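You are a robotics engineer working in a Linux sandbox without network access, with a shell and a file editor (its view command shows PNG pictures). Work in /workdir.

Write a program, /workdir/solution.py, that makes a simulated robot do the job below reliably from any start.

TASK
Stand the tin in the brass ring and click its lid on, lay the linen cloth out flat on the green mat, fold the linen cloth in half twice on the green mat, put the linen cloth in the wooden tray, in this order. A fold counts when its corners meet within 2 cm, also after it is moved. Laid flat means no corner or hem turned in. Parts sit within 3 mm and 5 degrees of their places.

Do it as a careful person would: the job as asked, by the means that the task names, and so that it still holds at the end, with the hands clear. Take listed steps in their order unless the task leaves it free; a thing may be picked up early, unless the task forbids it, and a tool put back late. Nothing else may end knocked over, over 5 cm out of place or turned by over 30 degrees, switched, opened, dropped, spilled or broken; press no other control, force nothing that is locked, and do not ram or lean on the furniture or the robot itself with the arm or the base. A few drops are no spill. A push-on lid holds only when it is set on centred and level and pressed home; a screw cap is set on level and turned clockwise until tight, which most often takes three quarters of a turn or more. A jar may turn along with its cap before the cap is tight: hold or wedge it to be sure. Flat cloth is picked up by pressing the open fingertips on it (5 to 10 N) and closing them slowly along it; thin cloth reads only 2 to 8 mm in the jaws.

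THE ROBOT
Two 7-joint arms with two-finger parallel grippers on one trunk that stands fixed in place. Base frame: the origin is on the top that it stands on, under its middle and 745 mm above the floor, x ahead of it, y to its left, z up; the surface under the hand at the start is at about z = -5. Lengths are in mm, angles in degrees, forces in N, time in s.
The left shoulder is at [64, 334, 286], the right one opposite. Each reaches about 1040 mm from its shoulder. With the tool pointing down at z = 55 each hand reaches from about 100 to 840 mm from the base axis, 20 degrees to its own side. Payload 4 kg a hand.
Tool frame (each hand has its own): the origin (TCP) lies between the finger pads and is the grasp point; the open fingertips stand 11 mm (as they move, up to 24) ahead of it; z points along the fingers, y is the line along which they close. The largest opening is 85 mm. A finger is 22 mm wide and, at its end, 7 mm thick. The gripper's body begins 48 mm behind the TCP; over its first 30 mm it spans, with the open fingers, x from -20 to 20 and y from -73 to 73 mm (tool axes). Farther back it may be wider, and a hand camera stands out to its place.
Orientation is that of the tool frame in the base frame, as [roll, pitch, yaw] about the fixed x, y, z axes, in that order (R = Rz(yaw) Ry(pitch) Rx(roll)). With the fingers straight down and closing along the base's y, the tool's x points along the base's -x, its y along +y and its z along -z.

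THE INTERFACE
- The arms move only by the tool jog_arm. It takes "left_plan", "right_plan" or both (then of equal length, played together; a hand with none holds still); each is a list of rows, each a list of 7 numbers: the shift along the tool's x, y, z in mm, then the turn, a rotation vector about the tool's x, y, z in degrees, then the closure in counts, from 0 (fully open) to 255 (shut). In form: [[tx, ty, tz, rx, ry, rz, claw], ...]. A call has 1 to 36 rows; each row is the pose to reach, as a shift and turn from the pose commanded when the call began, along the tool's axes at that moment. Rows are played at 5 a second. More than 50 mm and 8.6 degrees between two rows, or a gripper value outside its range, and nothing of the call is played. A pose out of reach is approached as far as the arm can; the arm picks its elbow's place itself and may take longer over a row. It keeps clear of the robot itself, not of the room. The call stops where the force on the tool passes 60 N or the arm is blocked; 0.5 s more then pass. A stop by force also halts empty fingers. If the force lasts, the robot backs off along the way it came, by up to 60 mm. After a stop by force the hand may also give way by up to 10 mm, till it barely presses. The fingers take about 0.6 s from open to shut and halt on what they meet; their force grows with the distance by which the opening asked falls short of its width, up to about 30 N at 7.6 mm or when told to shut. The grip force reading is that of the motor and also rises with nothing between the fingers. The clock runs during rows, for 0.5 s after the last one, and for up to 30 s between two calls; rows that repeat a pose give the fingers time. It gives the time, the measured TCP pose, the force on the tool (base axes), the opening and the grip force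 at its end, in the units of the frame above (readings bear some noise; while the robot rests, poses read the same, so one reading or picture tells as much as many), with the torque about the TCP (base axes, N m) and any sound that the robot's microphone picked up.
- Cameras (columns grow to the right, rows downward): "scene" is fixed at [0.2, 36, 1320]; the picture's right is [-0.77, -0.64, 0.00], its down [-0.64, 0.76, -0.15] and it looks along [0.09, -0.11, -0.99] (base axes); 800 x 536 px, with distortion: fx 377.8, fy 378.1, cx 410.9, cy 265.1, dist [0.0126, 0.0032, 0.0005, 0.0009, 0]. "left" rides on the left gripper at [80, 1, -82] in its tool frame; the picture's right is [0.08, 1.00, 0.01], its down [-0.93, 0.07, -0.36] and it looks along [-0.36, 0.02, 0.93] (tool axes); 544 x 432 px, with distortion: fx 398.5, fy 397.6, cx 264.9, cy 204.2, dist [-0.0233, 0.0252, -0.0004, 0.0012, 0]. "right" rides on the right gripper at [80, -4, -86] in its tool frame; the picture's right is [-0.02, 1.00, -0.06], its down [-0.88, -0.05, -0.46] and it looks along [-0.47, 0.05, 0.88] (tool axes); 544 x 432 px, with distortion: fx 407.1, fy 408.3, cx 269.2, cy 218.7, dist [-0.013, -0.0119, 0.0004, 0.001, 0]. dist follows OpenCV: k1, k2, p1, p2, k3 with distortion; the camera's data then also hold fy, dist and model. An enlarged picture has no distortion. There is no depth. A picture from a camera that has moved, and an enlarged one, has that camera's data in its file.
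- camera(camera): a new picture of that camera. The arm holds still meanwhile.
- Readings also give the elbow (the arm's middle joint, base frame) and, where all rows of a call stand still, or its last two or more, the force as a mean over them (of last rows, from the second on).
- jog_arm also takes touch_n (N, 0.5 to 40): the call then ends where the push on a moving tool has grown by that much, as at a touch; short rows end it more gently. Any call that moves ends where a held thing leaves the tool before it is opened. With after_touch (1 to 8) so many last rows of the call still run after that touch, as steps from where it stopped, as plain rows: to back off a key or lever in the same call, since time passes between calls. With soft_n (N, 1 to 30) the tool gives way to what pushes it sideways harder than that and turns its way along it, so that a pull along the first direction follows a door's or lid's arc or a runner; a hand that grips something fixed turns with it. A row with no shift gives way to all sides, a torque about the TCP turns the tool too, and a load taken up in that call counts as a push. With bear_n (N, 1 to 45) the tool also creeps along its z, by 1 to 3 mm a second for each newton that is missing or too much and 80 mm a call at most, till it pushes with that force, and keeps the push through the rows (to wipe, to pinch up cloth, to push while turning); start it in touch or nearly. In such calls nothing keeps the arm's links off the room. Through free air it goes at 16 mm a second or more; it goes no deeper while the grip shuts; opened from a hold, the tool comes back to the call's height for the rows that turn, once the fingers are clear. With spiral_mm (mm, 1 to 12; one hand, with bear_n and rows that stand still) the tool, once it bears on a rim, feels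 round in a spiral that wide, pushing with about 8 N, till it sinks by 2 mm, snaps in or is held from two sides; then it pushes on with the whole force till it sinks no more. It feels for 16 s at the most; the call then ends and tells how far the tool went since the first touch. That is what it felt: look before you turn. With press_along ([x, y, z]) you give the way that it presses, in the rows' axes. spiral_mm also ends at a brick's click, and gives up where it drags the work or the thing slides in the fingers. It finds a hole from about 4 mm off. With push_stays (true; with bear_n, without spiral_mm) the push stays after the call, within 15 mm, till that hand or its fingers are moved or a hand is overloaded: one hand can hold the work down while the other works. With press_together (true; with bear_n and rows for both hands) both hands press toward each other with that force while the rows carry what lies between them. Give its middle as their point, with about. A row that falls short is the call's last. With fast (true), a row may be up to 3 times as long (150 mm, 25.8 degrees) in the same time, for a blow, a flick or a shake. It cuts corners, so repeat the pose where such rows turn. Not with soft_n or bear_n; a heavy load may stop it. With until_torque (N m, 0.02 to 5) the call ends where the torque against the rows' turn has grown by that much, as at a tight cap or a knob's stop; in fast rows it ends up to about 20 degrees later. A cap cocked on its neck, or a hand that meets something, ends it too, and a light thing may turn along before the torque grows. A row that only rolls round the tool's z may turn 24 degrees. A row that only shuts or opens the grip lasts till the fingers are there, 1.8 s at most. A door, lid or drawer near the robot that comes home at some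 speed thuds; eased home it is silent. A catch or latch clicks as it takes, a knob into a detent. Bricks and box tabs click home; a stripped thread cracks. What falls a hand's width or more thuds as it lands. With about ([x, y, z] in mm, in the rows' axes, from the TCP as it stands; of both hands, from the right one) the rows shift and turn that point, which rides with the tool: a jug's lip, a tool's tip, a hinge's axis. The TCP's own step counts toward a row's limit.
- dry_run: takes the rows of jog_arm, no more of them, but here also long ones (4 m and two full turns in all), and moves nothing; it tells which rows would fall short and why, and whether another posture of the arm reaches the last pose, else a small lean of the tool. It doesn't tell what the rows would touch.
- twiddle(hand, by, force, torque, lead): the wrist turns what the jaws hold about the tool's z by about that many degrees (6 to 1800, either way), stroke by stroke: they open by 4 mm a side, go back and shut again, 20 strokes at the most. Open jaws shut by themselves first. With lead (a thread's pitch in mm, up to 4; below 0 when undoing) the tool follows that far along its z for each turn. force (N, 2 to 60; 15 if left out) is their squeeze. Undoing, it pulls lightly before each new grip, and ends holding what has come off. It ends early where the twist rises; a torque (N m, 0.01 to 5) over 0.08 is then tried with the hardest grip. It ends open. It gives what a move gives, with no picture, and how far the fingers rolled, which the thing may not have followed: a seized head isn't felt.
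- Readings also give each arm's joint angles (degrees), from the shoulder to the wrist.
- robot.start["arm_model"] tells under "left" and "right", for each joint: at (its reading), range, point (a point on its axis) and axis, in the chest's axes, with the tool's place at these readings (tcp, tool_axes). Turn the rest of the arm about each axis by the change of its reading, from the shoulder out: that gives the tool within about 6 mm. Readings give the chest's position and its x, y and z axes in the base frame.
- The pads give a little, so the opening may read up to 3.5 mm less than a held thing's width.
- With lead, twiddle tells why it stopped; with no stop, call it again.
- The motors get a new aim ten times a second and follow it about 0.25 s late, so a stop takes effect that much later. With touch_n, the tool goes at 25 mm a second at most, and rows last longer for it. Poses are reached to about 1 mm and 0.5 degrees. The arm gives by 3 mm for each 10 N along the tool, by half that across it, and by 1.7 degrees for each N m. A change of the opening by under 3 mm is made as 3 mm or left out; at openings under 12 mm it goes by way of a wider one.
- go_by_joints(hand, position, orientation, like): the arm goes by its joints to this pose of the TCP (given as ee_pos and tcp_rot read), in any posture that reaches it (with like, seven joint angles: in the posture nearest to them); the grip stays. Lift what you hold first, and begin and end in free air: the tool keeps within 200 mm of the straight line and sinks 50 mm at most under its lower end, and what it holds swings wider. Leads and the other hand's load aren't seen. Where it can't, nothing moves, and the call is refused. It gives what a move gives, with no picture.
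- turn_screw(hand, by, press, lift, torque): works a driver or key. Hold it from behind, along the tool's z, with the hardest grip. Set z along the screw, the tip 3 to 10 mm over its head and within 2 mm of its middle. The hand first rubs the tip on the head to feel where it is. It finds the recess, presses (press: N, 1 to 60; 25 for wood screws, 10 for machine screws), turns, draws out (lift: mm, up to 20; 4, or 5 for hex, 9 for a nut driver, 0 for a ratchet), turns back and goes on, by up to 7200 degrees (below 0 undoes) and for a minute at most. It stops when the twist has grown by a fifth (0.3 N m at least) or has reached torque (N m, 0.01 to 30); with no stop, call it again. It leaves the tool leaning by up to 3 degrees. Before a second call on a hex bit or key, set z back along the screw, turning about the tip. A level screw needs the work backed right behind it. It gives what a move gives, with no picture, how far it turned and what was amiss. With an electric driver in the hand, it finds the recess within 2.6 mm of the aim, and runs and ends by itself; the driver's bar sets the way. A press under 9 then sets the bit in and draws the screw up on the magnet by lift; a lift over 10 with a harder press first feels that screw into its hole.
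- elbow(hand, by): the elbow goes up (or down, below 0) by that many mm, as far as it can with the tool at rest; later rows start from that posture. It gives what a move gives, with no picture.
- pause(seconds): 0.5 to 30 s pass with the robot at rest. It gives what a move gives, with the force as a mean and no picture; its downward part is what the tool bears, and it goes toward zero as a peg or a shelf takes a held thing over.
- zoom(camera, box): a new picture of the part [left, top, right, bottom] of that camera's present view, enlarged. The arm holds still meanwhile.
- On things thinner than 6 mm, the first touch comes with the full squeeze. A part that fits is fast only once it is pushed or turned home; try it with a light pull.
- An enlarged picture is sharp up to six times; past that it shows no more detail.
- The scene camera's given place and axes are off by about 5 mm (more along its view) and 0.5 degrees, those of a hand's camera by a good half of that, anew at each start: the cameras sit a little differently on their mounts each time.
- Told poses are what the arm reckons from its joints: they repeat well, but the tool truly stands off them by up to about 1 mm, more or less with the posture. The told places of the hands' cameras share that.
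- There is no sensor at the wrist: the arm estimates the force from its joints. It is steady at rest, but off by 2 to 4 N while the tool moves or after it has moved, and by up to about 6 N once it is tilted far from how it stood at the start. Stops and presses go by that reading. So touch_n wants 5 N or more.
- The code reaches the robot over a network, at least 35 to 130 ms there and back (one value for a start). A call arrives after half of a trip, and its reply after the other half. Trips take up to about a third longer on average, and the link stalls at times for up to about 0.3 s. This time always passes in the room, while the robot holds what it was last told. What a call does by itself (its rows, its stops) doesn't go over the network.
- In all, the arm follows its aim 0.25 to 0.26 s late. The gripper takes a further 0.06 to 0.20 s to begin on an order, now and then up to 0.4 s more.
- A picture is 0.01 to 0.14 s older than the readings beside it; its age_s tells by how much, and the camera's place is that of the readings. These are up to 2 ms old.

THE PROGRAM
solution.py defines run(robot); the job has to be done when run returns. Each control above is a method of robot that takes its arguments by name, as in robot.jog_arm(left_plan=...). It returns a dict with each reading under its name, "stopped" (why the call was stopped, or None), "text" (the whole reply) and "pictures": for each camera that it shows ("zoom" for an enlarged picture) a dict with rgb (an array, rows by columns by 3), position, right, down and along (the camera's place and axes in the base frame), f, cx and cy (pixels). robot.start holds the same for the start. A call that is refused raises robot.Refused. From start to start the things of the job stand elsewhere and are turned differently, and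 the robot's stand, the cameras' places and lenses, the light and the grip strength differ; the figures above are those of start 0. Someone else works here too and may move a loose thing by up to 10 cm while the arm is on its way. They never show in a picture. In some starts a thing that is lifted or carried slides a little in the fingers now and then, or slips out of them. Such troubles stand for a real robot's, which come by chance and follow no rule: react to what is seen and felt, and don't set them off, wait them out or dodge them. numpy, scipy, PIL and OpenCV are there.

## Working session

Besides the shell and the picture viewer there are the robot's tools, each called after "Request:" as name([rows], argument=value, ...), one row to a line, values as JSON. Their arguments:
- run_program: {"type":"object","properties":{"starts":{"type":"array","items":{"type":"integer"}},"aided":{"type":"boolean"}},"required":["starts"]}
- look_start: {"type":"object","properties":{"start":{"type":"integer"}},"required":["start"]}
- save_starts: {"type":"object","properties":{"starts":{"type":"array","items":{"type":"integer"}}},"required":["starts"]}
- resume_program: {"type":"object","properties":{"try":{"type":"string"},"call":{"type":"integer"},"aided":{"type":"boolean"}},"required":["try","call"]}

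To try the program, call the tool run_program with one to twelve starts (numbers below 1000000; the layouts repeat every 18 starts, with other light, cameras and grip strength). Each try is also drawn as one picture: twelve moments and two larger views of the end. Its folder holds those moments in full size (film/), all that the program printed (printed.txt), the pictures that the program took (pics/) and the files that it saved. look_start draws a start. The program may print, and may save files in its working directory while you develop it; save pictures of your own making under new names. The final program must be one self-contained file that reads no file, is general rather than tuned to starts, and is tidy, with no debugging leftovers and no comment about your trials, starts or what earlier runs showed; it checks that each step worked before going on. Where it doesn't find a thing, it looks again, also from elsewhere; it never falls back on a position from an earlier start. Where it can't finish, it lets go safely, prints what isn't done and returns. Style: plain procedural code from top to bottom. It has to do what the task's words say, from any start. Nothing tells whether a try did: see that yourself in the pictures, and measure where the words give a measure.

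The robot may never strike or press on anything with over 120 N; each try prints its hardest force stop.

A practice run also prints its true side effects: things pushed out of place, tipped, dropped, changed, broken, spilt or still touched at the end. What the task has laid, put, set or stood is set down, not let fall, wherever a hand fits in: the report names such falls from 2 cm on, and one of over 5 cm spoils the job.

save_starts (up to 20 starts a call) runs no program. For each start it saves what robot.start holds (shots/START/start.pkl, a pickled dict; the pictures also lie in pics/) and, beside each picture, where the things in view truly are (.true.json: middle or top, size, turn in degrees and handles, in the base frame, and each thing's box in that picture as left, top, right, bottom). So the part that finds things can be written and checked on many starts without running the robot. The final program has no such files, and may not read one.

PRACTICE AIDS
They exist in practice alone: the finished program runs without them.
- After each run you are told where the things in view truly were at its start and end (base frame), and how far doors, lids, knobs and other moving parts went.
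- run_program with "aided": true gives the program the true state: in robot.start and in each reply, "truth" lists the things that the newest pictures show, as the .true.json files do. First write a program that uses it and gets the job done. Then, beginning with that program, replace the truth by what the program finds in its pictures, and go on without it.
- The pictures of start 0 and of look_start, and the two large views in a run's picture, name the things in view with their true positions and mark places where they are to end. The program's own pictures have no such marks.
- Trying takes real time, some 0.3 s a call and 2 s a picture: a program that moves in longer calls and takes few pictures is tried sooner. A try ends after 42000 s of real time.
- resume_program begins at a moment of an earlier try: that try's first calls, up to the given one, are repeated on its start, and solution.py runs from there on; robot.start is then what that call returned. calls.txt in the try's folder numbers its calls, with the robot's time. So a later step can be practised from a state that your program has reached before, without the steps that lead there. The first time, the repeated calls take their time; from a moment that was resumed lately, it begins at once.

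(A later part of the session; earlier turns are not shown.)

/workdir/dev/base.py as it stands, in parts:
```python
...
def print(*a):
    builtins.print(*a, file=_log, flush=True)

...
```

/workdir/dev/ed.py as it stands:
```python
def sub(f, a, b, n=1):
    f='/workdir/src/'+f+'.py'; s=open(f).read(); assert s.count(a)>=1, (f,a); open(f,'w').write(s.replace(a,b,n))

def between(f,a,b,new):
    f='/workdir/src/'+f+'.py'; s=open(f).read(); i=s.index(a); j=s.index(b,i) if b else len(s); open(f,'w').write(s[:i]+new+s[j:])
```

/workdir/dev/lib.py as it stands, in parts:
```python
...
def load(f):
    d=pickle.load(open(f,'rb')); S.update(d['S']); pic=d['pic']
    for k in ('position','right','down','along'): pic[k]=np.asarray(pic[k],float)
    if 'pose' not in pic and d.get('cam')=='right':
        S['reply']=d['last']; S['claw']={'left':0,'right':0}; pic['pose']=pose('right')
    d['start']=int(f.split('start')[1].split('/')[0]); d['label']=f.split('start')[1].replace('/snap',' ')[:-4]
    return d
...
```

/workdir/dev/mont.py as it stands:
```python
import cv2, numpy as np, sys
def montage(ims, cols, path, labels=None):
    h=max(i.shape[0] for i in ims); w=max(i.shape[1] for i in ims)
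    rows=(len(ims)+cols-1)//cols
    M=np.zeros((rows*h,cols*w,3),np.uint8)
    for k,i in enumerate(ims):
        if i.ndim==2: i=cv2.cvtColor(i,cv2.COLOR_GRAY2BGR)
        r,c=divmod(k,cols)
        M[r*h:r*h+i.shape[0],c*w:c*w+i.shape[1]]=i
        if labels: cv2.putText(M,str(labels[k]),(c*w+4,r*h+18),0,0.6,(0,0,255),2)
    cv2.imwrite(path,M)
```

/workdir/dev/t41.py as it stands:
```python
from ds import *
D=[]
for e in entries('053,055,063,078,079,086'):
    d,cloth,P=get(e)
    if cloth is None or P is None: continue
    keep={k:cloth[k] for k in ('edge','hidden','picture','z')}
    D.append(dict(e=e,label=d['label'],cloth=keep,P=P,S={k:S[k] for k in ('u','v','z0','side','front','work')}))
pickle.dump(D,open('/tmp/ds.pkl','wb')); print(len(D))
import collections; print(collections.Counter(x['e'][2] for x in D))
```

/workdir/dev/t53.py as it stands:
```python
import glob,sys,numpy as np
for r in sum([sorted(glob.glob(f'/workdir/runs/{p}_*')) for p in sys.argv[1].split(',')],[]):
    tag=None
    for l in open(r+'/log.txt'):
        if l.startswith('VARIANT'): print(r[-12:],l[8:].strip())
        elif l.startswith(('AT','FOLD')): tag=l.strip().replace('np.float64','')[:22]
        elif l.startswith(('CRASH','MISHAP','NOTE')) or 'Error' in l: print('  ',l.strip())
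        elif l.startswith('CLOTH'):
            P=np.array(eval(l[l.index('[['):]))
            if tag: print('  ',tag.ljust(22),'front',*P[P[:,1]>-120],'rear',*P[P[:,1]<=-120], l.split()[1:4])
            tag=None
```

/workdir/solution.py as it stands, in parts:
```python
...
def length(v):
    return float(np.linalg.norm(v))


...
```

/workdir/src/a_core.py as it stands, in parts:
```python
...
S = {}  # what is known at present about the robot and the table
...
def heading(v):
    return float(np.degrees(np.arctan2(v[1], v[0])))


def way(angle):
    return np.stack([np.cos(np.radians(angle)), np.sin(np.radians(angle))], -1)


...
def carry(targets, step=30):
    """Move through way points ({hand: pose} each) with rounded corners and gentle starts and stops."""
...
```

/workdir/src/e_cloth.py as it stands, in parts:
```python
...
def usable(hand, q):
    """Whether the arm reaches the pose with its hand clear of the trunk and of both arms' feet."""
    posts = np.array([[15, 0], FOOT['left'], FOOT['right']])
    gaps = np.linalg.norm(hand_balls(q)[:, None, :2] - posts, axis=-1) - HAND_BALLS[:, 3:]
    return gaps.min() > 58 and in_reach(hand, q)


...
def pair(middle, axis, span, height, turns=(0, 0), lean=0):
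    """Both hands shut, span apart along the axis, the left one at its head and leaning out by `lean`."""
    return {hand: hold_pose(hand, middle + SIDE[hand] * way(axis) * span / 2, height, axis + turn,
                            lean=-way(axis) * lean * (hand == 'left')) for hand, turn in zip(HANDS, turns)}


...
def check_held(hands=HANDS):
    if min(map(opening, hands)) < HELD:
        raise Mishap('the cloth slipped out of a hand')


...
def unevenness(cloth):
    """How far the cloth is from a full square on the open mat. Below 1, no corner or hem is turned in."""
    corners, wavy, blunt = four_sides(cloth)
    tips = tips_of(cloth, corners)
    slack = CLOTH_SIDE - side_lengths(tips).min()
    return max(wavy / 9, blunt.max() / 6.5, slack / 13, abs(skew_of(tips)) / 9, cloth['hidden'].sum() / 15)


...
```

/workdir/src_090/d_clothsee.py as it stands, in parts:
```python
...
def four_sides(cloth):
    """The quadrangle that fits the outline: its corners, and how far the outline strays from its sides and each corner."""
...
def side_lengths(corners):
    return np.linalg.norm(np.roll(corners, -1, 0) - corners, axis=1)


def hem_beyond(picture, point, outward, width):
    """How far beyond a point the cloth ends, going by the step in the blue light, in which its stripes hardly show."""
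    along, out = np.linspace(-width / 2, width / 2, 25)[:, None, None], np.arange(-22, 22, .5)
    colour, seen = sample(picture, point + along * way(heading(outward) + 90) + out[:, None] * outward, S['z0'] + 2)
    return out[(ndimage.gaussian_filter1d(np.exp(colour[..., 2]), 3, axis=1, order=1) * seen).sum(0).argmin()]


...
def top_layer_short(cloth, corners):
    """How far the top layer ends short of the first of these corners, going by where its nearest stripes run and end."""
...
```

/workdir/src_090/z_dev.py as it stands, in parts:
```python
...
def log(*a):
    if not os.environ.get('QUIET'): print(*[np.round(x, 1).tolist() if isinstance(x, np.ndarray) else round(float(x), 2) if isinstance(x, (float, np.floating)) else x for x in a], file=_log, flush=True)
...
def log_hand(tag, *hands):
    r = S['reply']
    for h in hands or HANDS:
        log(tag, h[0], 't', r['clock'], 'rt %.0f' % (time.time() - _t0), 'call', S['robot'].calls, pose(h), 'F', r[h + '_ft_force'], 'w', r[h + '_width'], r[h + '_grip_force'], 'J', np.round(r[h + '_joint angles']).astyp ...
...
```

```bash
cd /workdir; python3 dev/t53.py 095,096,097,098,099
```

```text
095_start217 {'s': '090_start217/snap55', 'p': '[[(210,-30,h+15)],[(208,-30,h-12),(165,-30,140),(112,-24,104),(62,-12,65),(20,-3,25),(8,0,10),(0,0,6)]]'}
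   AT air                 front [121  52  28] [121  58  30] rear [ 130 -277   32] [ 131 -274   32] ['0.1', 'top', '198']
   AT (210, -30, 184)     front [115  -3  32] [114   3  34] rear [ 124 -332   32] [ 125 -329   32] ['0.1', 'top', '200']
   AT (0, 0, 6)           front [59 28 -8] [60 32 -8] rear [  70 -306    0] [  73 -302    0] ['0.48', 'top', '22']
   FOLD1                  front [59 28 -8] [60 32 -8] rear [  70 -306    0] [  73 -302    0] ['0.5', 'top', '12']
   NOTE excess [-2.0, -0.0] wavy 3 blunt 5 gap 5
096_start217 {'s': '090_start217/snap55', 'p': '[[(210,0,h+15)],[(208,0,h-12),(165,0,140),(112,0,104),(62,0,65),(20,0,25),(8,0,10),(0,0,6)]]'}
   AT air                 front [121  52  28] [121  58  30] rear [ 130 -277   32] [ 131 -274   32] ['0.1', 'top', '198']
   AT (210, 0, 184)       front [116  26  32] [116  33  34] rear [ 124 -302   32] [ 126 -299   32] ['0.1', 'top', '200']
   AT (0, 0, 6)           front [ 58  30 -10] [59 33 -6] rear [  69 -305    0] [  72 -301    0] ['0.48', 'top', '22']
   FOLD1                  front [ 58  30 -10] [59 33 -6] rear [  69 -305    0] [  72 -301    0] ['0.5', 'top', '8']
   NOTE excess [-1.0, -0.0] wavy 3 blunt 4 gap 5
097_start217 {'s': '090_start217/snap55', 'p': '[[(210,25,h+15)],[(208,25,h-12),(165,20,140),(112,13,104),(62,7,65),(20,2,25),(8,0,10),(0,0,6)]]'}
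   AT air                 front [121  52  28] [121  58  30] rear [ 130 -277   32] [ 131 -274   32] ['0.1', 'top', '198']
   AT (210, 25, 184)      front [117  52  32] [116  58  34] rear [ 125 -277   32] [ 126 -275   32] ['0.1', 'top', '200']
   AT (0, 0, 6)           front [ 57  29 -12] [59 33 -8] rear [  70 -303    0] [  72 -301    0] ['0.49', 'top', '22']
   FOLD1                  front [ 58  30 -12] [59 33 -8] rear [  70 -303    0] [  72 -301    0] ['0.5', 'top', '8']
   NOTE excess [-1.0, 0.0] wavy 3 blunt 3 gap 5
098_start217 {'s': '090_start217/snap55', 'p': '[[(210,-30,h+15)],[(185,-30,h-25),(49,-6,25),(26,-3,8),(0,0,6)]]'}
   AT air                 front [121  52  28] [121  58  30] rear [ 130 -277   32] [ 131 -274   32] ['0.1', 'top', '198']
   AT (210, -30, 184)     front [116  -3  32] [116   4  34] rear [ 125 -331   34] [ 127 -329   34] ['0.1', 'top', '200']
   AT (0, 0, 6)           front [39 25  8] [48 32 -4] rear [  69 -307    0] [  73 -302    0] ['0.48', 'top', '22']
   FOLD1                  front [40 25 10] [49 33 -4] rear [  69 -307    0] [  72 -302    0] ['0.5', 'top', '18']
   NOTE excess [-1.0, -2.0] wavy 4 blunt 7 gap 18
099_start217 {'s': '090_start217/snap55', 'p': '[[(210,-35,h+15)],[(210,-35,h-12),(160,-35,h-30)],[(100,-20,85)],[(30,0,22),(14,0,8),(0,0,6)]]'}
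   AT air                 front [121  52  28] [121  58  30] rear [ 130 -277   32] [ 131 -274   32] ['0.1', 'top', '198']
   AT (210, -35, 184)     front [116  -8  32] [116  -2  34] rear [ 125 -337   34] [ 126 -334   34] ['0.1', 'top', '200']
   AT (160, -35, 139)     front [91 -8  0] [101  -1   0] rear [ 110 -338    0] [ 118 -335    0] ['0.16', 'top', '154']
   AT (100, -20, 85)      front [96  3  0] [108   9   2] rear [ 103 -326    0] [ 109 -322    0] ['0.33', 'top', '100']
   AT (0, 0, 6)           front [59 26 -8] [60 32 -8] rear [  71 -306    0] [  74 -302    0] ['0.49', 'top', '22']
   FOLD1                  front [59 26 -8] [59 31 -8] rear [  71 -306    0] [  74 -302    0] ['0.51', 'top', '10']
   NOTE excess [-1.0, 0.0] wavy 3 blunt 4 gap 6
```

```bash
cd /workdir/dev; cat > e39.py <<'EOF'
from ed import sub, between
between('f_fold', "    air = rest + way(across + 90) * 215", "    check_held()\n    log_hand('laid')", '''
    def at(xy, angle, height):
        return pair(xy, angle, span - 2, height, turns)

    def before_rest(distance, height):
        return at(rest + way(across + 90) * distance, across, height)

    run_up = next((d for d in range(280, 220, -10) if usable('right', before_rest(d, half - 12)['right'])), 220)
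    air = rest + way(across + 90) * run_up
    carry([at(middle, axis, 30), at(middle, axis, half + 15)], 25)
    check_held()
    carry([at(middle + (air - middle) * t, axis + (across - axis) * t, half + 15) for t in np.linspace(0, 1, 9)], 25)
    log('AT air', run_up)
    grazing = (run_up, half - 12), (165, half - 30)  # the hems are brushed backward before they bear any weight
    carry([before_rest(*point) for point in (*grazing, (112, half - 65), (62, 65), (20, 25), (8, 10), (0, 6))], 18)
''')
between('d_clothsee', 'def front_corner_height', 'def look_at_cloth', '')
sub('d_clothsee', 'def hem_beyond(picture, point, outward, width):', 'def hem_beyond(picture, point, outward):')
sub('d_clothsee', 'np.linspace(-width / 2, width / 2, 25)', 'np.arange(-12, 13.)')
sub('f_fold', "xy, S['v'], 24)", "xy, S['v'])")
between('e_cloth', "            allowed = min(1 + nearly_flat / 12, 1.6)", "                corners = four_sides(cloth)[0]\n                S['side']", "            if unevenness(cloth) < min(1 + nearly_flat / 12, 1.6):\n")
sub('e_cloth', "            if kinked: log('NOTE kinked')  # dev\n", "")
sub('e_cloth', "tried + [heading(S['v']), heading(-S['v'])] * int(kinked)", "tried")
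sub('e_cloth', """ If a front corner
    is kinked upward, it would be turned in by the first fold, so the cloth is taken by a side to bring it to the rear.""", "")
EOF
python3 e39.py; cat ds.py t46.py; sed -i "s/'053,055,063,078,079,086'/'053,055,063,078,079,086,087,090'/" t41.py; python3 t41.py | tail -2
```

```text
# dataset of folded-cloth pictures: (run, attempt, stage, snap, layer order)
import os; os.environ['QUIET']='1'
from lib import *
import re
def entries(pats):
    out=[]
    for r in sum([sorted(glob.glob(f'/workdir/runs/{p}_*')) for p in pats.split(',')],[]):
        tag=None; order=None; k=0
        for l in open(r+'/log.txt'):
            if l.startswith('FOLD1'): order=[int(np.argmax(P[:,:2]@d)) for d in ([-1,1],[-1,-1],[1,-1],[1,1])]; tag='one'; k+=1
            elif l.startswith('FOLD2'): tag='two'
            elif l.startswith('pushed') and int(r.split('/')[-1][:3])>=78: tag='slid'
            elif l.startswith('TRAY') and int(r.split('/')[-1][:3])>=63: tag='tray'
            elif l.startswith('CLOTH'): P=np.array(eval(l[l.index('[['):]),float)
            elif l.startswith('  snap') and order:
                w=l.split(); t=w[2] if w[2].startswith(('two','tray')) else tag
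                if t: out.append((r,k,t,int(w[1]),order))
                tag=None
    return out
def get(e):
    r,k,tag,n,order=e; d=load(f'{r}/snap{n:02d}.pkl'); T=truth('linen cloth')
    cloth=find_cloth_in_bay(d['pic']) if tag.startswith('tray') else find_cloth(mat_view(d['pic']))
    return d,cloth,np.array(T['own_corners'])[order] if T else None
from lib import *
D=pickle.load(open('/tmp/ds.pkl','rb'))
ims=[]
for x in D:
    if x['label'] not in sys.argv[1].split(',') or x['e'][0].split('/')[-1]<'070': continue
    S.update(x['S']); cloth=x['cloth']; c=four_sides(cloth)[0]
    c=np.roll(c,-np.argmax(c@(S['u']+(-1 if x['e'][2].startswith(('two','one')) else 1)*S['v'])),0)
    print(x['label'],top_layer_short(cloth,c))
    v=plan_view(cloth['picture'],c.mean(0),125,cloth['z'],.6); im=bgr(v)
    for j,p in enumerate(shadow(cloth['picture'],x['P'],cloth['z'])):
        i=cells(v,p); cv2.circle(im,(int(i[1]),int(i[0])),3,[(255,0,0),(255,200,0),(0,200,0),(0,0,255)][j],-1)
    cv2.putText(im,x['label'],(5,15),0,.5,(0,255,255),1); ims.append(im)
montage(ims,4,'/workdir/out/m1.png')
320
Counter({'one': 114, 'two': 90, 'tray': 49, 'slid': 42, 'twooutside': 11, 'trayoutside': 10, 'twoabove': 1, 'twoinside': 1, 'trayabove': 1, 'trayinside': 1})
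```

```bash
cd /workdir/dev; cat > t55.py <<'EOF'
import os; os.environ['QUIET']='1'
import lib
from lib import *
D=pickle.load(open('/tmp/ds.pkl','rb'))
rows=[]; got={}
def lg(*a):
    if a[1]=='stripes': got['r'],got['e']=a[2],a[3]
lib.log=lg
for x in D:
    if x['e'][2] not in ('two','tray') or x['e'][0].split('/')[-1]<sys.argv[1]: continue
    S.update(x['S']); cloth=x['cloth']; c,w,b=four_sides(cloth)
    ex=side_lengths(c)-S['side']/2; o=max(-ex.min()-2,ex.max(),w+2,b.max()+1)
    k=np.argmax(c@(S['u']+(-1 if x['e'][2]=='two' else 1)*S['v']))
    c=np.roll(c,-k,0); b=np.roll(b,-k)
    P=x['P']; G=np.linalg.norm(P[:,None]-P,axis=-1).max(); G2=np.linalg.norm(P[:,None,:2]-P[:,:2],axis=-1).max()
    got.clear(); t=top_layer_short(cloth,c)
    if o>14: continue
    rows.append((x['e'][2],G,x['label'].ljust(8)+' %s G%2d/%2d'%(x['e'][2].ljust(4),G,G2)+' o%4.1f (ex %d %d w%.0f b%.0f,%.0f) top %4.1f %s %s d%s z%s'%(o,ex.min(),ex.max(),w,b[0],b[1:].max(),t,got.get('r',np.zeros(0)).round().astype(int),got.get('e',np.zeros(0)).astype(int),np.linalg.norm(P[:,:2]-c[0],axis=1).round().astype(int),(P[:,2]-P[:,2].min()).round().astype(int))))
for r in sorted(rows): print(r[2])
EOF
python3 t55.py 070
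```

```text
205 41   tray G 6/ 5 o 4.3 (ex -4 0 w2 b2,2) top  0.4 [23 53 82] [3 1 1] d[1 2 2 7] z[0 1 2 3]
221 58   tray G 7/ 6 o 4.4 (ex -3 -2 w2 b1,2) top  5.5 [21 52 82] [0 0 0] d[6 4 6 2] z[3 0 1 1]
217 63   tray G 7/ 7 o 5.0 (ex -5 0 w3 b-0,3) top  4.0 [24 52 81] [13  5  0] d[3 5 5 3] z[2 0 0 2]
179 61   tray G 7/ 7 o 7.1 (ex -2 0 w4 b4,6) top  4.0 [19 48 77] [6 4 5] d[ 7  3  3 10] z[0 1 2 3]
212 107  tray G 8/ 8 o 6.2 (ex -6 0 w3 b5,5) top  1.3 [25 54 83] [2 0 0] d[13  7  5  8] z[6 0 7 7]
201 38   tray G 8/ 8 o 5.0 (ex -6 -1 w3 b1,3) top  1.0 [21 49 78] [3 2 1] d[6 2 8 7] z[0 4 4 4]
180 76   tray G 9/ 9 o 7.9 (ex -4 3 w6 b7,5) top  3.0 [23 52 82] [8 4 2] d[12 12  9 12] z[0 1 4 4]
214 95   tray G 9/ 7 o 6.7 (ex -3 2 w5 b3,3) top  3.3 [20 50 80] [2 3 4] d[9 8 6 9] z[5 0 9 5]
195 46   tray G10/ 8 o 4.5 (ex -3 0 w3 b2,3) top  5.0 [18 45 73] [7 6 3] d[2 3 6 9] z[0 1 8 6]
192 43   tray G10/10 o10.5 (ex -4 6 w8 b5,4) top  6.7 [48 78] [6 3] d[ 8  8  5 15] z[0 4 4 5]
202 118  tray G11/ 6 o 4.4 (ex -5 0 w2 b3,3) top  3.1 [25 55 85] [2 3 2] d[7 6 6 2] z[9 0 0 3]
148 46   tray G11/11 o 7.3 (ex -3 -1 w5 b5,3) top  5.5 [29 57 88] [5 4 2] d[ 8  8  6 10] z[0 1 2 3]
162 74   tray G11/11 o 4.5 (ex -5 0 w2 b4,3) top  0.0 [21 50 79] [0 0 0] d[ 4  3  3 11] z[0 2 3 4]
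200 56   tray G12/12 o 8.3 (ex -4 2 w6 b3,6) top  8.6 [32 61 90] [2 3 4] d[ 3 10 10 12] z[0 0 1 2]
210 78   tray G12/12 o 5.5 (ex -1 4 w4 b2,4) top  2.0 [23 52 80] [0 3 4] d[10 10 10  4] z[4 0 3 3]
168 79   tray G13/13 o 5.0 (ex -4 4 w2 b4,4) top  5.5 [29 58 88] [2 3 3] d[17  9  6 16] z[0 1 0 2]
177 67   tray G13/10 o 6.3 (ex 1 6 w2 b3,4) top 12.3 [22 54 80] [10  0 12] d[15 10  6 16] z[ 0  8  8 12]
145 86   tray G13/13 o 4.1 (ex -4 4 w2 b1,3) top  6.3 [21 51 82] [7 7 2] d[10 12  3 12] z[0 2 3 4]
197 48   tray G13/13 o 5.4 (ex -6 2 w3 b1,3) top  4.9 [28 56 86] [5 1 4] d[11  9  1 13] z[0 1 4 5]
199 85   tray G13/ 8 o 5.4 (ex -3 1 w2 b4,3) top  6.0 [19 47 77] [7 6 7] d[ 7 10  6 11] z[ 0  1 12  9]
216 86   tray G14/10 o 4.8 (ex -4 2 w3 b0,3) top  5.7 [23 53 82] [8 6 6] d[11 10 10  1] z[10  0  0  2]
204 52   tray G14/14 o 7.9 (ex -9 1 w3 b1,2) top  6.3 [17 47 77] [9 7 7] d[ 4  5  0 14] z[0 1 6 4]
208 54   tray G16/14 o 5.2 (ex -4 0 w2 b3,4) top  7.3 [31 60 90] [0 0 0] d[ 2  2  5 14] z[0 2 6 8]
188 59   tray G16/13 o 7.9 (ex -6 -3 w6 b3,4) top  7.0 [23 52 82] [10  8  7] d[ 6  4  3 16] z[0 0 2 9]
174 38   tray G16/15 o 4.7 (ex 0 4 w2 b1,2) top  1.5 [20 49 78] [2 3 2] d[17 12  1  6] z[0 6 6 8]
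213 69   tray G17/16 o 5.2 (ex -7 0 w3 b3,4) top 10.4 [34 64 93] [1 0 0] d[17  5  5  5] z[7 0 1 0]
207 78   tray G18/16 o 6.2 (ex -2 2 w4 b2,3) top  0.1 [24 53 83] [0 0 0] d[13  2  1 17] z[ 0  1 10  9]
167 103  tray G18/18 o 5.1 (ex -4 1 w3 b3,3) top  1.5 [24 53 82] [3 2 1] d[13 17  3  6] z[ 0  2  3 10]
198 65   tray G19/13 o 5.4 (ex -3 4 w3 b2,4) top  0.9 [19 48 77] [0 4 1] d[ 5  5  6 18] z[ 0  6 10 13]
186 43   tray G19/16 o 5.3 (ex -4 0 w3 b1,3) top 14.0 [16 45 74] [14 15 15] d[ 5  1  5 17] z[ 0  8  9 11]
209 42   tray G21/17 o 4.4 (ex -1 4 w2 b1,3) top  6.7 [22 52 82] [9 7 5] d[ 5  2  2 17] z[ 0  1  2 14]
182 55   tray G22/ 7 o 4.3 (ex -1 0 w2 b2,2) top  0.0 [18 47 76] [5 0 0] d[ 6  4  3 11] z[ 0  0  6 21]
172 83   tray G22/22 o 6.1 (ex -3 4 w4 b3,3) top  5.0 [29 57 86] [0 0 0] d[23 23  1 10] z[0 1 1 4]
185 07   tray G24/23 o 7.3 (ex -6 3 w5 b6,6) top 14.1 [26 55 85] [18 15 13] d[11 13  5 20] z[0 0 0 6]
206 59   tray G31/31 o 7.1 (ex -4 -1 w5 b-1,4) top  8.0 [16 43 75] [10  0  9] d[31  2  2 15] z[0 0 2 5]
183 46   tray G53/52 o 9.4 (ex -11 1 w7 b7,2) top 19.6 [39 72 99] [ 0  4 10] d[10  8 17 52] z[0 1 8 6]
217 59   two  G 6/ 6 o 7.0 (ex -9 2 w2 b2,4) top 11.6 [28 54 83] [17 12  0] d[1 6 6 1] z[2 0 0 2]
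221 54   two  G 7/ 6 o 4.0 (ex -2 0 w2 b1,3) top  3.0 [21 51 81] [0 0 0] d[7 8 5 1] z[3 0 1 2]
205 36   two  G 7/ 6 o 4.2 (ex 0 3 w2 b3,3) top  1.1 [24 54 83] [0 0 0] d[5 5 3 7] z[0 1 1 4]
180 73   two  G 7/ 7 o 6.4 (ex -6 5 w4 b5,3) top  5.1 [25 54 84] [7 6 5] d[13 12  6 11] z[0 1 3 4]
204 47   two  G 9/ 8 o 4.3 (ex -2 2 w2 b2,3) top  2.3 [25 55 83] [ 2  1 11] d[ 8  8  3 12] z[0 1 5 6]
212 103  two  G 9/ 8 o 7.4 (ex -4 2 w3 b6,3) top  3.2 [27 54 82] [2 0 0] d[14 10  8  9] z[8 0 7 7]
201 33   two  G 9/ 9 o 5.1 (ex -6 2 w3 b2,4) top  2.0 [23 49 77] [2 5 3] d[11  6  8  8] z[0 5 5 5]
179 58   two  G10/ 9 o 6.1 (ex -1 4 w3 b5,5) top  5.0 [16 47 77] [0 4 3] d[10  5  6 13] z[0 0 1 2]
162 71   two  G10/10 o 4.9 (ex -3 2 w2 b4,2) top  0.0 [21 50 80] [2 0 0] d[8 5 3 9] z[0 2 2 3]
202 86   two  G10/ 6 o 9.9 (ex -4 9 w3 b2,6) top  9.7 [30 60 89] [9 8 7] d[ 4 10 10  4] z[8 0 0 8]
211 90   two  G10/10 o 9.4 (ex -5 1 w7 b4,3) top  0.3 [17 46 76] [9 0 0] d[9 5 9 6] z[5 0 1 3]
202 57   two  G10/ 7 o 6.1 (ex -2 3 w3 b3,5) top 11.1 [26 55 84] [12 12 10] d[ 7 11 11  7] z[8 0 0 8]
148 43   two  G11/11 o 6.7 (ex -7 3 w4 b6,5) top  9.3 [33 61 91] [3 3 4] d[11 10  7 12] z[0 0 1 3]
218 41   two  G11/10 o 8.6 (ex -2 3 w7 b3,6) top  2.3 [19 49 79] [0 0 0] d[ 4 11 11  4] z[5 0 0 5]
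218 76   two  G11/ 6 o 5.0 (ex 0 4 w2 b2,4) top  3.0 [23 52 80] [4 4 4] d[5 3 3 2] z[10  0  0  0]
214 91   two  G12/ 2 o 7.1 (ex -4 6 w5 b3,5) top  5.2 [18 48 78] [3 5 7] d[ 9 10  9  9] z[11  0 12 11]
195 43   two  G12/ 7 o 5.0 (ex -3 3 w2 b1,4) top  0.0 [23 49 76] [0 3 0] d[2 4 7 9] z[ 0  2 10 10]
193 49   two  G13/10 o 8.5 (ex -3 4 w7 b6,7) top  3.1 [27 55 86] [2 0 3] d[11 11 10 16] z[ 0  2  8 11]
187 51   two  G13/12 o 8.9 (ex -2 8 w3 b4,5) top 12.0 [36 65 95] [5 3 3] d[11  9  5 18] z[0 1 0 6]
197 30   two  G13/12 o 9.9 (ex 1 4 w7 b2,9) top  0.6 [25 52 81] [4 0 0] d[16 16  4 12] z[0 1 5 5]
197 45   two  G14/12 o 6.0 (ex 0 5 w1 b2,5) top  6.5 [29 58 87] [5 4 8] d[14 13  1 14] z[1 0 1 8]
213 64   two  G14/13 o 6.8 (ex -5 1 w5 b3,4) top  7.3 [30 59 89] [5 6 5] d[16  7  5  4] z[7 0 1 0]
202 114  two  G15/ 7 o 5.6 (ex -1 4 w2 b5,3) top  2.6 [26 56 85] [0 0 0] d[11  9  9  4] z[14  0  0  3]
210 74   two  G15/15 o 7.4 (ex 2 5 w5 b2,6) top  4.1 [22 51 79] [1 5 6] d[ 9 13 13  1] z[4 0 3 3]
192 40   two  G15/13 o 7.2 (ex -1 7 w3 b2,5) top  0.3 [20 49 79] [11  0  0] d[13  8  5 16] z[0 0 9 8]
204 73   two  G16/16 o 4.3 (ex -4 2 w2 b-0,3) top 24.5 [23 58 84] [34  4 15] d[ 6  2 12 17] z[0 7 6 7]
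216 82   two  G16/15 o 5.6 (ex -5 4 w2 b1,5) top  8.1 [25 54 85] [ 8  9 10] d[10 18 18  3] z[10  0  0  2]
177 64   two  G16/13 o 7.4 (ex 3 7 w3 b3,5) top 14.4 [20 52 77] [11  0 15] d[21 14  8 18] z[ 0  9 10 11]
219 45   two  G16/15 o 8.0 (ex 1 4 w5 b7,3) top 14.4 [38 68 98] [0 0 0] d[17 10 11  8] z[8 0 1 1]
200 51   two  G16/15 o 5.3 (ex 0 1 w2 b4,3) top 10.9 [35 62 91] [1 1 3] d[ 5 10 11 15] z[0 0 5 6]
183 43   two  G17/15 o 7.3 (ex -5 2 w5 b5,3) top 10.3 [34 64 94] [0 2 3] d[ 8  7 11 13] z[0 1 8 8]
185 52   two  G17/16 o14.0 (ex 0 6 w12 b1,12) top 12.8 [33 60 88] [10  9 11] d[19 18  6 19] z[ 0  1  5 10]
199 80   two  G17/ 8 o 6.5 (ex 0 4 w3 b5,6) top  7.0 [22 51 81] [9 8 0] d[10 12  9 15] z[ 0  0 16 10]
145 83   two  G17/17 o 4.4 (ex -5 4 w2 b2,3) top  3.7 [15 46 77] [0 0 5] d[11 14  4 14] z[0 1 3 4]
174 35   two  G17/16 o 7.5 (ex 0 7 w2 b1,4) top  2.9 [20 50 78] [0 0 0] d[20 15  4  6] z[0 6 6 7]
188 55   two  G17/13 o 5.3 (ex -1 2 w2 b3,4) top  7.5 [27 56 84] [7 8 9] d[ 8  6  5 18] z[ 0  0  3 13]
167 100  two  G19/19 o 7.3 (ex 2 5 w5 b5,5) top  3.4 [27 52 80] [4 3 0] d[15 19  7  9] z[ 0  2  4 11]
168 76   two  G19/19 o 5.9 (ex 0 5 w2 b5,5) top  9.3 [33 62 93] [1 2 4] d[20 13  7 19] z[0 2 0 2]
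208 49   two  G19/17 o 5.8 (ex -5 5 w3 b3,5) top  4.0 [26 56 86] [0 3 0] d[ 5  6  6 19] z[ 0  2  9 11]
207 73   two  G19/17 o 7.4 (ex 0 5 w5 b0,6) top  4.2 [25 52 84] [9 0 5] d[18  4  2 19] z[ 0  0  9 10]
179 38   two  G20/18 o 6.5 (ex -7 6 w4 b5,3) top 41.3 [ 34  57 119] [ 3 49 41] d[20 13  8 15] z[0 4 4 8]
167 36   two  G20/20 o 7.8 (ex 0 7 w3 b1,5) top  2.0 [19 47 77] [4 0 3] d[20 21  1  9] z[0 1 4 8]
219 60   two  G21/18 o 5.9 (ex 1 3 w3 b5,3) top 16.3 [22 52 80] [16 18 17] d[20  8  8  7] z[12  0  0  1]
170 94   two  G21/16 o11.6 (ex 0 11 w5 b-1,5) top  1.2 [25 53 82] [0 1 3] d[20 18  8 10] z[ 0  7 14 15]
185 81   two  G21/21 o11.9 (ex -4 11 w4 b2,5) top 29.6 [14 45 73] [30 38  0] d[24 25  5 10] z[ 0 11  6  9]
172 80   two  G22/22 o 6.7 (ex -3 5 w5 b2,4) top  2.4 [26 55 85] [2 1 4] d[18 22  3 10] z[3 2 0 6]
185 32   two  G22/22 o 9.1 (ex -4 9 w7 b6,5) top 16.1 [28 59 89] [17 16 15] d[24 22  8 25] z[0 0 0 6]
170 135  two  G23/15 o11.9 (ex 0 11 w7 b-1,7) top  4.1 [23 52 82] [2 5 7] d[21 22  7 14] z[ 0  1 17 19]
182 52   two  G23/ 8 o 4.5 (ex -1 2 w3 b2,3) top  0.0 [18 46 76] [0 0 0] d[11  6  4 12] z[ 0  0  5 23]
185 01   two  G24/23 o 7.6 (ex -2 7 w3 b6,5) top 16.9 [28 58 88] [18 17 15] d[15 15  8 24] z[1 2 0 8]
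193 62   two  G24/24 o 8.0 (ex -4 2 w6 b6,6) top  6.0 [24 51 77] [ 4  7 11] d[21 16 10 24] z[0 6 7 9]
186 40   two  G24/20 o 7.4 (ex 0 5 w3 b1,6) top 16.0 [18 46 75] [16 17 18] d[11  4  7 19] z[ 0  7 14 13]
198 60   two  G24/18 o 6.9 (ex 0 6 w4 b1,5) top  1.0 [20 48 78] [0 4 2] d[ 8  7  7 24] z[ 0  4 16 19]
209 37   two  G25/18 o 5.4 (ex 0 4 w2 b2,4) top  7.5 [24 54 84] [8 7 6] d[ 9  4  4 20] z[ 0  2  5 19]
172 49   two  G26/23 o 7.7 (ex -3 7 w3 b-1,5) top  0.0 [18 43 69] [0 3 0] d[18 25  4  6] z[ 0  0  3 17]
199 38   two  G26/26 o 8.5 (ex 0 4 w6 b4,3) top  4.8 [20 50 80] [7 4 0] d[ 7  9  8 26] z[0 1 4 5]
187 82   two  G28/28 o 9.8 (ex -3 9 w3 b2,7) top  4.1 [25 54 84] [6 5 1] d[29  1 15 17] z[0 0 1 9]
175 152  two  G28/28 o 9.5 (ex 0 7 w8 b2,8) top  7.0 [16 43 74] [15  0  8] d[26 28  1 20] z[0 1 0 1]
170 53   two  G30/30 o 9.5 (ex -2 9 w4 b2,7) top  0.9 [25 53 82] [0 0 0] d[30 33  4 12] z[0 5 6 8]
216 47   two  G30/29 o 6.0 (ex -4 2 w4 b2,5) top 16.0 [17 45 75] [24 17  0] d[33 13  5  6] z[9 0 0 7]
206 54   two  G31/31 o 6.6 (ex -3 2 w5 b4,5) top  5.9 [16 47 77] [11  0  0] d[36  4  5 17] z[0 0 1 4]
219 102  two  G33/30 o 5.8 (ex -1 2 w4 b2,5) top  2.0 [ 53  80 109] [0 3 6] d[36 35  7  9] z[23  0 14 14]
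145 69   two  G38/38 o 8.6 (ex -6 4 w7 b1,7) top  4.6 [26 53 83] [8 5 5] d[38 15  3 18] z[0 0 0 4]
180 53   two  G41/37 o 3.9 (ex -2 3 w2 b1,3) top 18.5 [19 54 83] [0 3 3] d[39  3  5 39] z[ 0  5 11 24]
```

```bash
cd /workdir/dev; cat > e40.py <<'EOF'
from ed import sub, between
sub('d_clothsee', "    return length(np.maximum([np.median(ends) - 1, (rows[0] - 12) % spacing - 12, 3 * (rows[1] - rows[0] - spacing)], 0))",
"""    short = max(np.median(ends) - 1, ends[:2].mean()), rows[0] - 24, 3 * (rows[1] - rows[0] - spacing)
    return length(np.maximum(short, 0))""")
EOF
python3 e40.py; cd ..; cat src/*.py dev/guard.py > solution.py; python3 -m pyflakes solution.py 2>&1 | head; (cd dev; python3 t23.py 2>&1 | tail -3); sed -n '/^def fold_once/,/^def fold_again/p' src/f_fold.py; cp -r src src_100
```

```text
python3.13: No module named pyflakes
125 56 0.93 106800 2 [[2, 5], [0, 5], [2, 7], [6, 3], [6, 1]] 2.5
132 73 0.95 111899 7 [[4, 1], [0, 3], [6, 1], [2, 7], [6, 3], 'square', 'square', 'square'] 3.02
142 61 0.94 108270 6 [[0, 3], [6, 3], [2, 5], [4, 1], [0, 5], [4, 7], [2, 7]] 2.38
def fold_once(corners):
    """Lift the cloth by the middles of two opposite hems and lay it across the mat, one end over the table's edge."""
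    middles = (corners + np.roll(corners, -1, 0)) / 2
    left, right = middles[np.argmax(middles @ S['u']) - np.array([0, 2])]
    axis, span = heading(left - right), length(left - right) - 26
    middle = (left + right) / 2 + way(axis + 90) * 3.5  # the half that comes to lie underneath loses a little in the fold
    axis, turns = heading(S['u']) + wrap(axis - heading(S['u'])), (0, 180)
    goals = {hand: q for hand, turn in zip(HANDS, turns)
             for q in pinch_poses(hand, middle + SIDE[hand] * way(axis) * span / 2, axis) if abs(q[3] - axis - turn) < 1}
    if len(goals) < 2:
        raise Mishap('the middles of the hems are out of reach')
    pinch(goals)
    half, along = S['side'] / 2, S['work'] - 84 + 55 * toward_right_foot(S['work'] - 35)
    less = np.interp(edge_tilt('right', along, OVERHANG, 0), [20, 26], [8, 6])  # a steep hand misses an end that droops
    rest = spot(along, S['table edge'] + OVERHANG - less - half)
    across = heading(S['u']) - 90 - np.degrees(less / half)

    def at(xy, angle, height):
        return pair(xy, angle, span - 2, height, turns)

    def before_rest(distance, height):
        return at(rest + way(across + 90) * distance, across, height)

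    run_up = next((d for d in range(280, 220, -10) if usable('right', before_rest(d, half - 12)['right'])), 220)
    air = rest + way(across + 90) * run_up
    carry([at(middle, axis, 30), at(middle, axis, half + 15)], 25)
    check_held()
    carry([at(middle + (air - middle) * t, axis + (across - axis) * t, half + 15) for t in np.linspace(0, 1, 9)], 25)
    log('AT air', run_up)
    grazing = (run_up, half - 12), (165, half - 30)  # the hems are brushed backward before they bear any weight
    carry([before_rest(*point) for point in (*grazing, (112, half - 65), (62, 65), (20, 25), (8, 10), (0, 6))], 18)
    check_held()
    log_hand('laid')
    let_go(across)
    log('FOLD1')
    cloth = look_at_cloth(rest + S['u'] * 65 + S['v'] * 15, 500)
    rear, front = folded_ends(cloth, False, NEAT)
    return rear, front, overhangs_of(cloth, rear, front, S['side'])


def fold_again(rear, front, overhangs):
```

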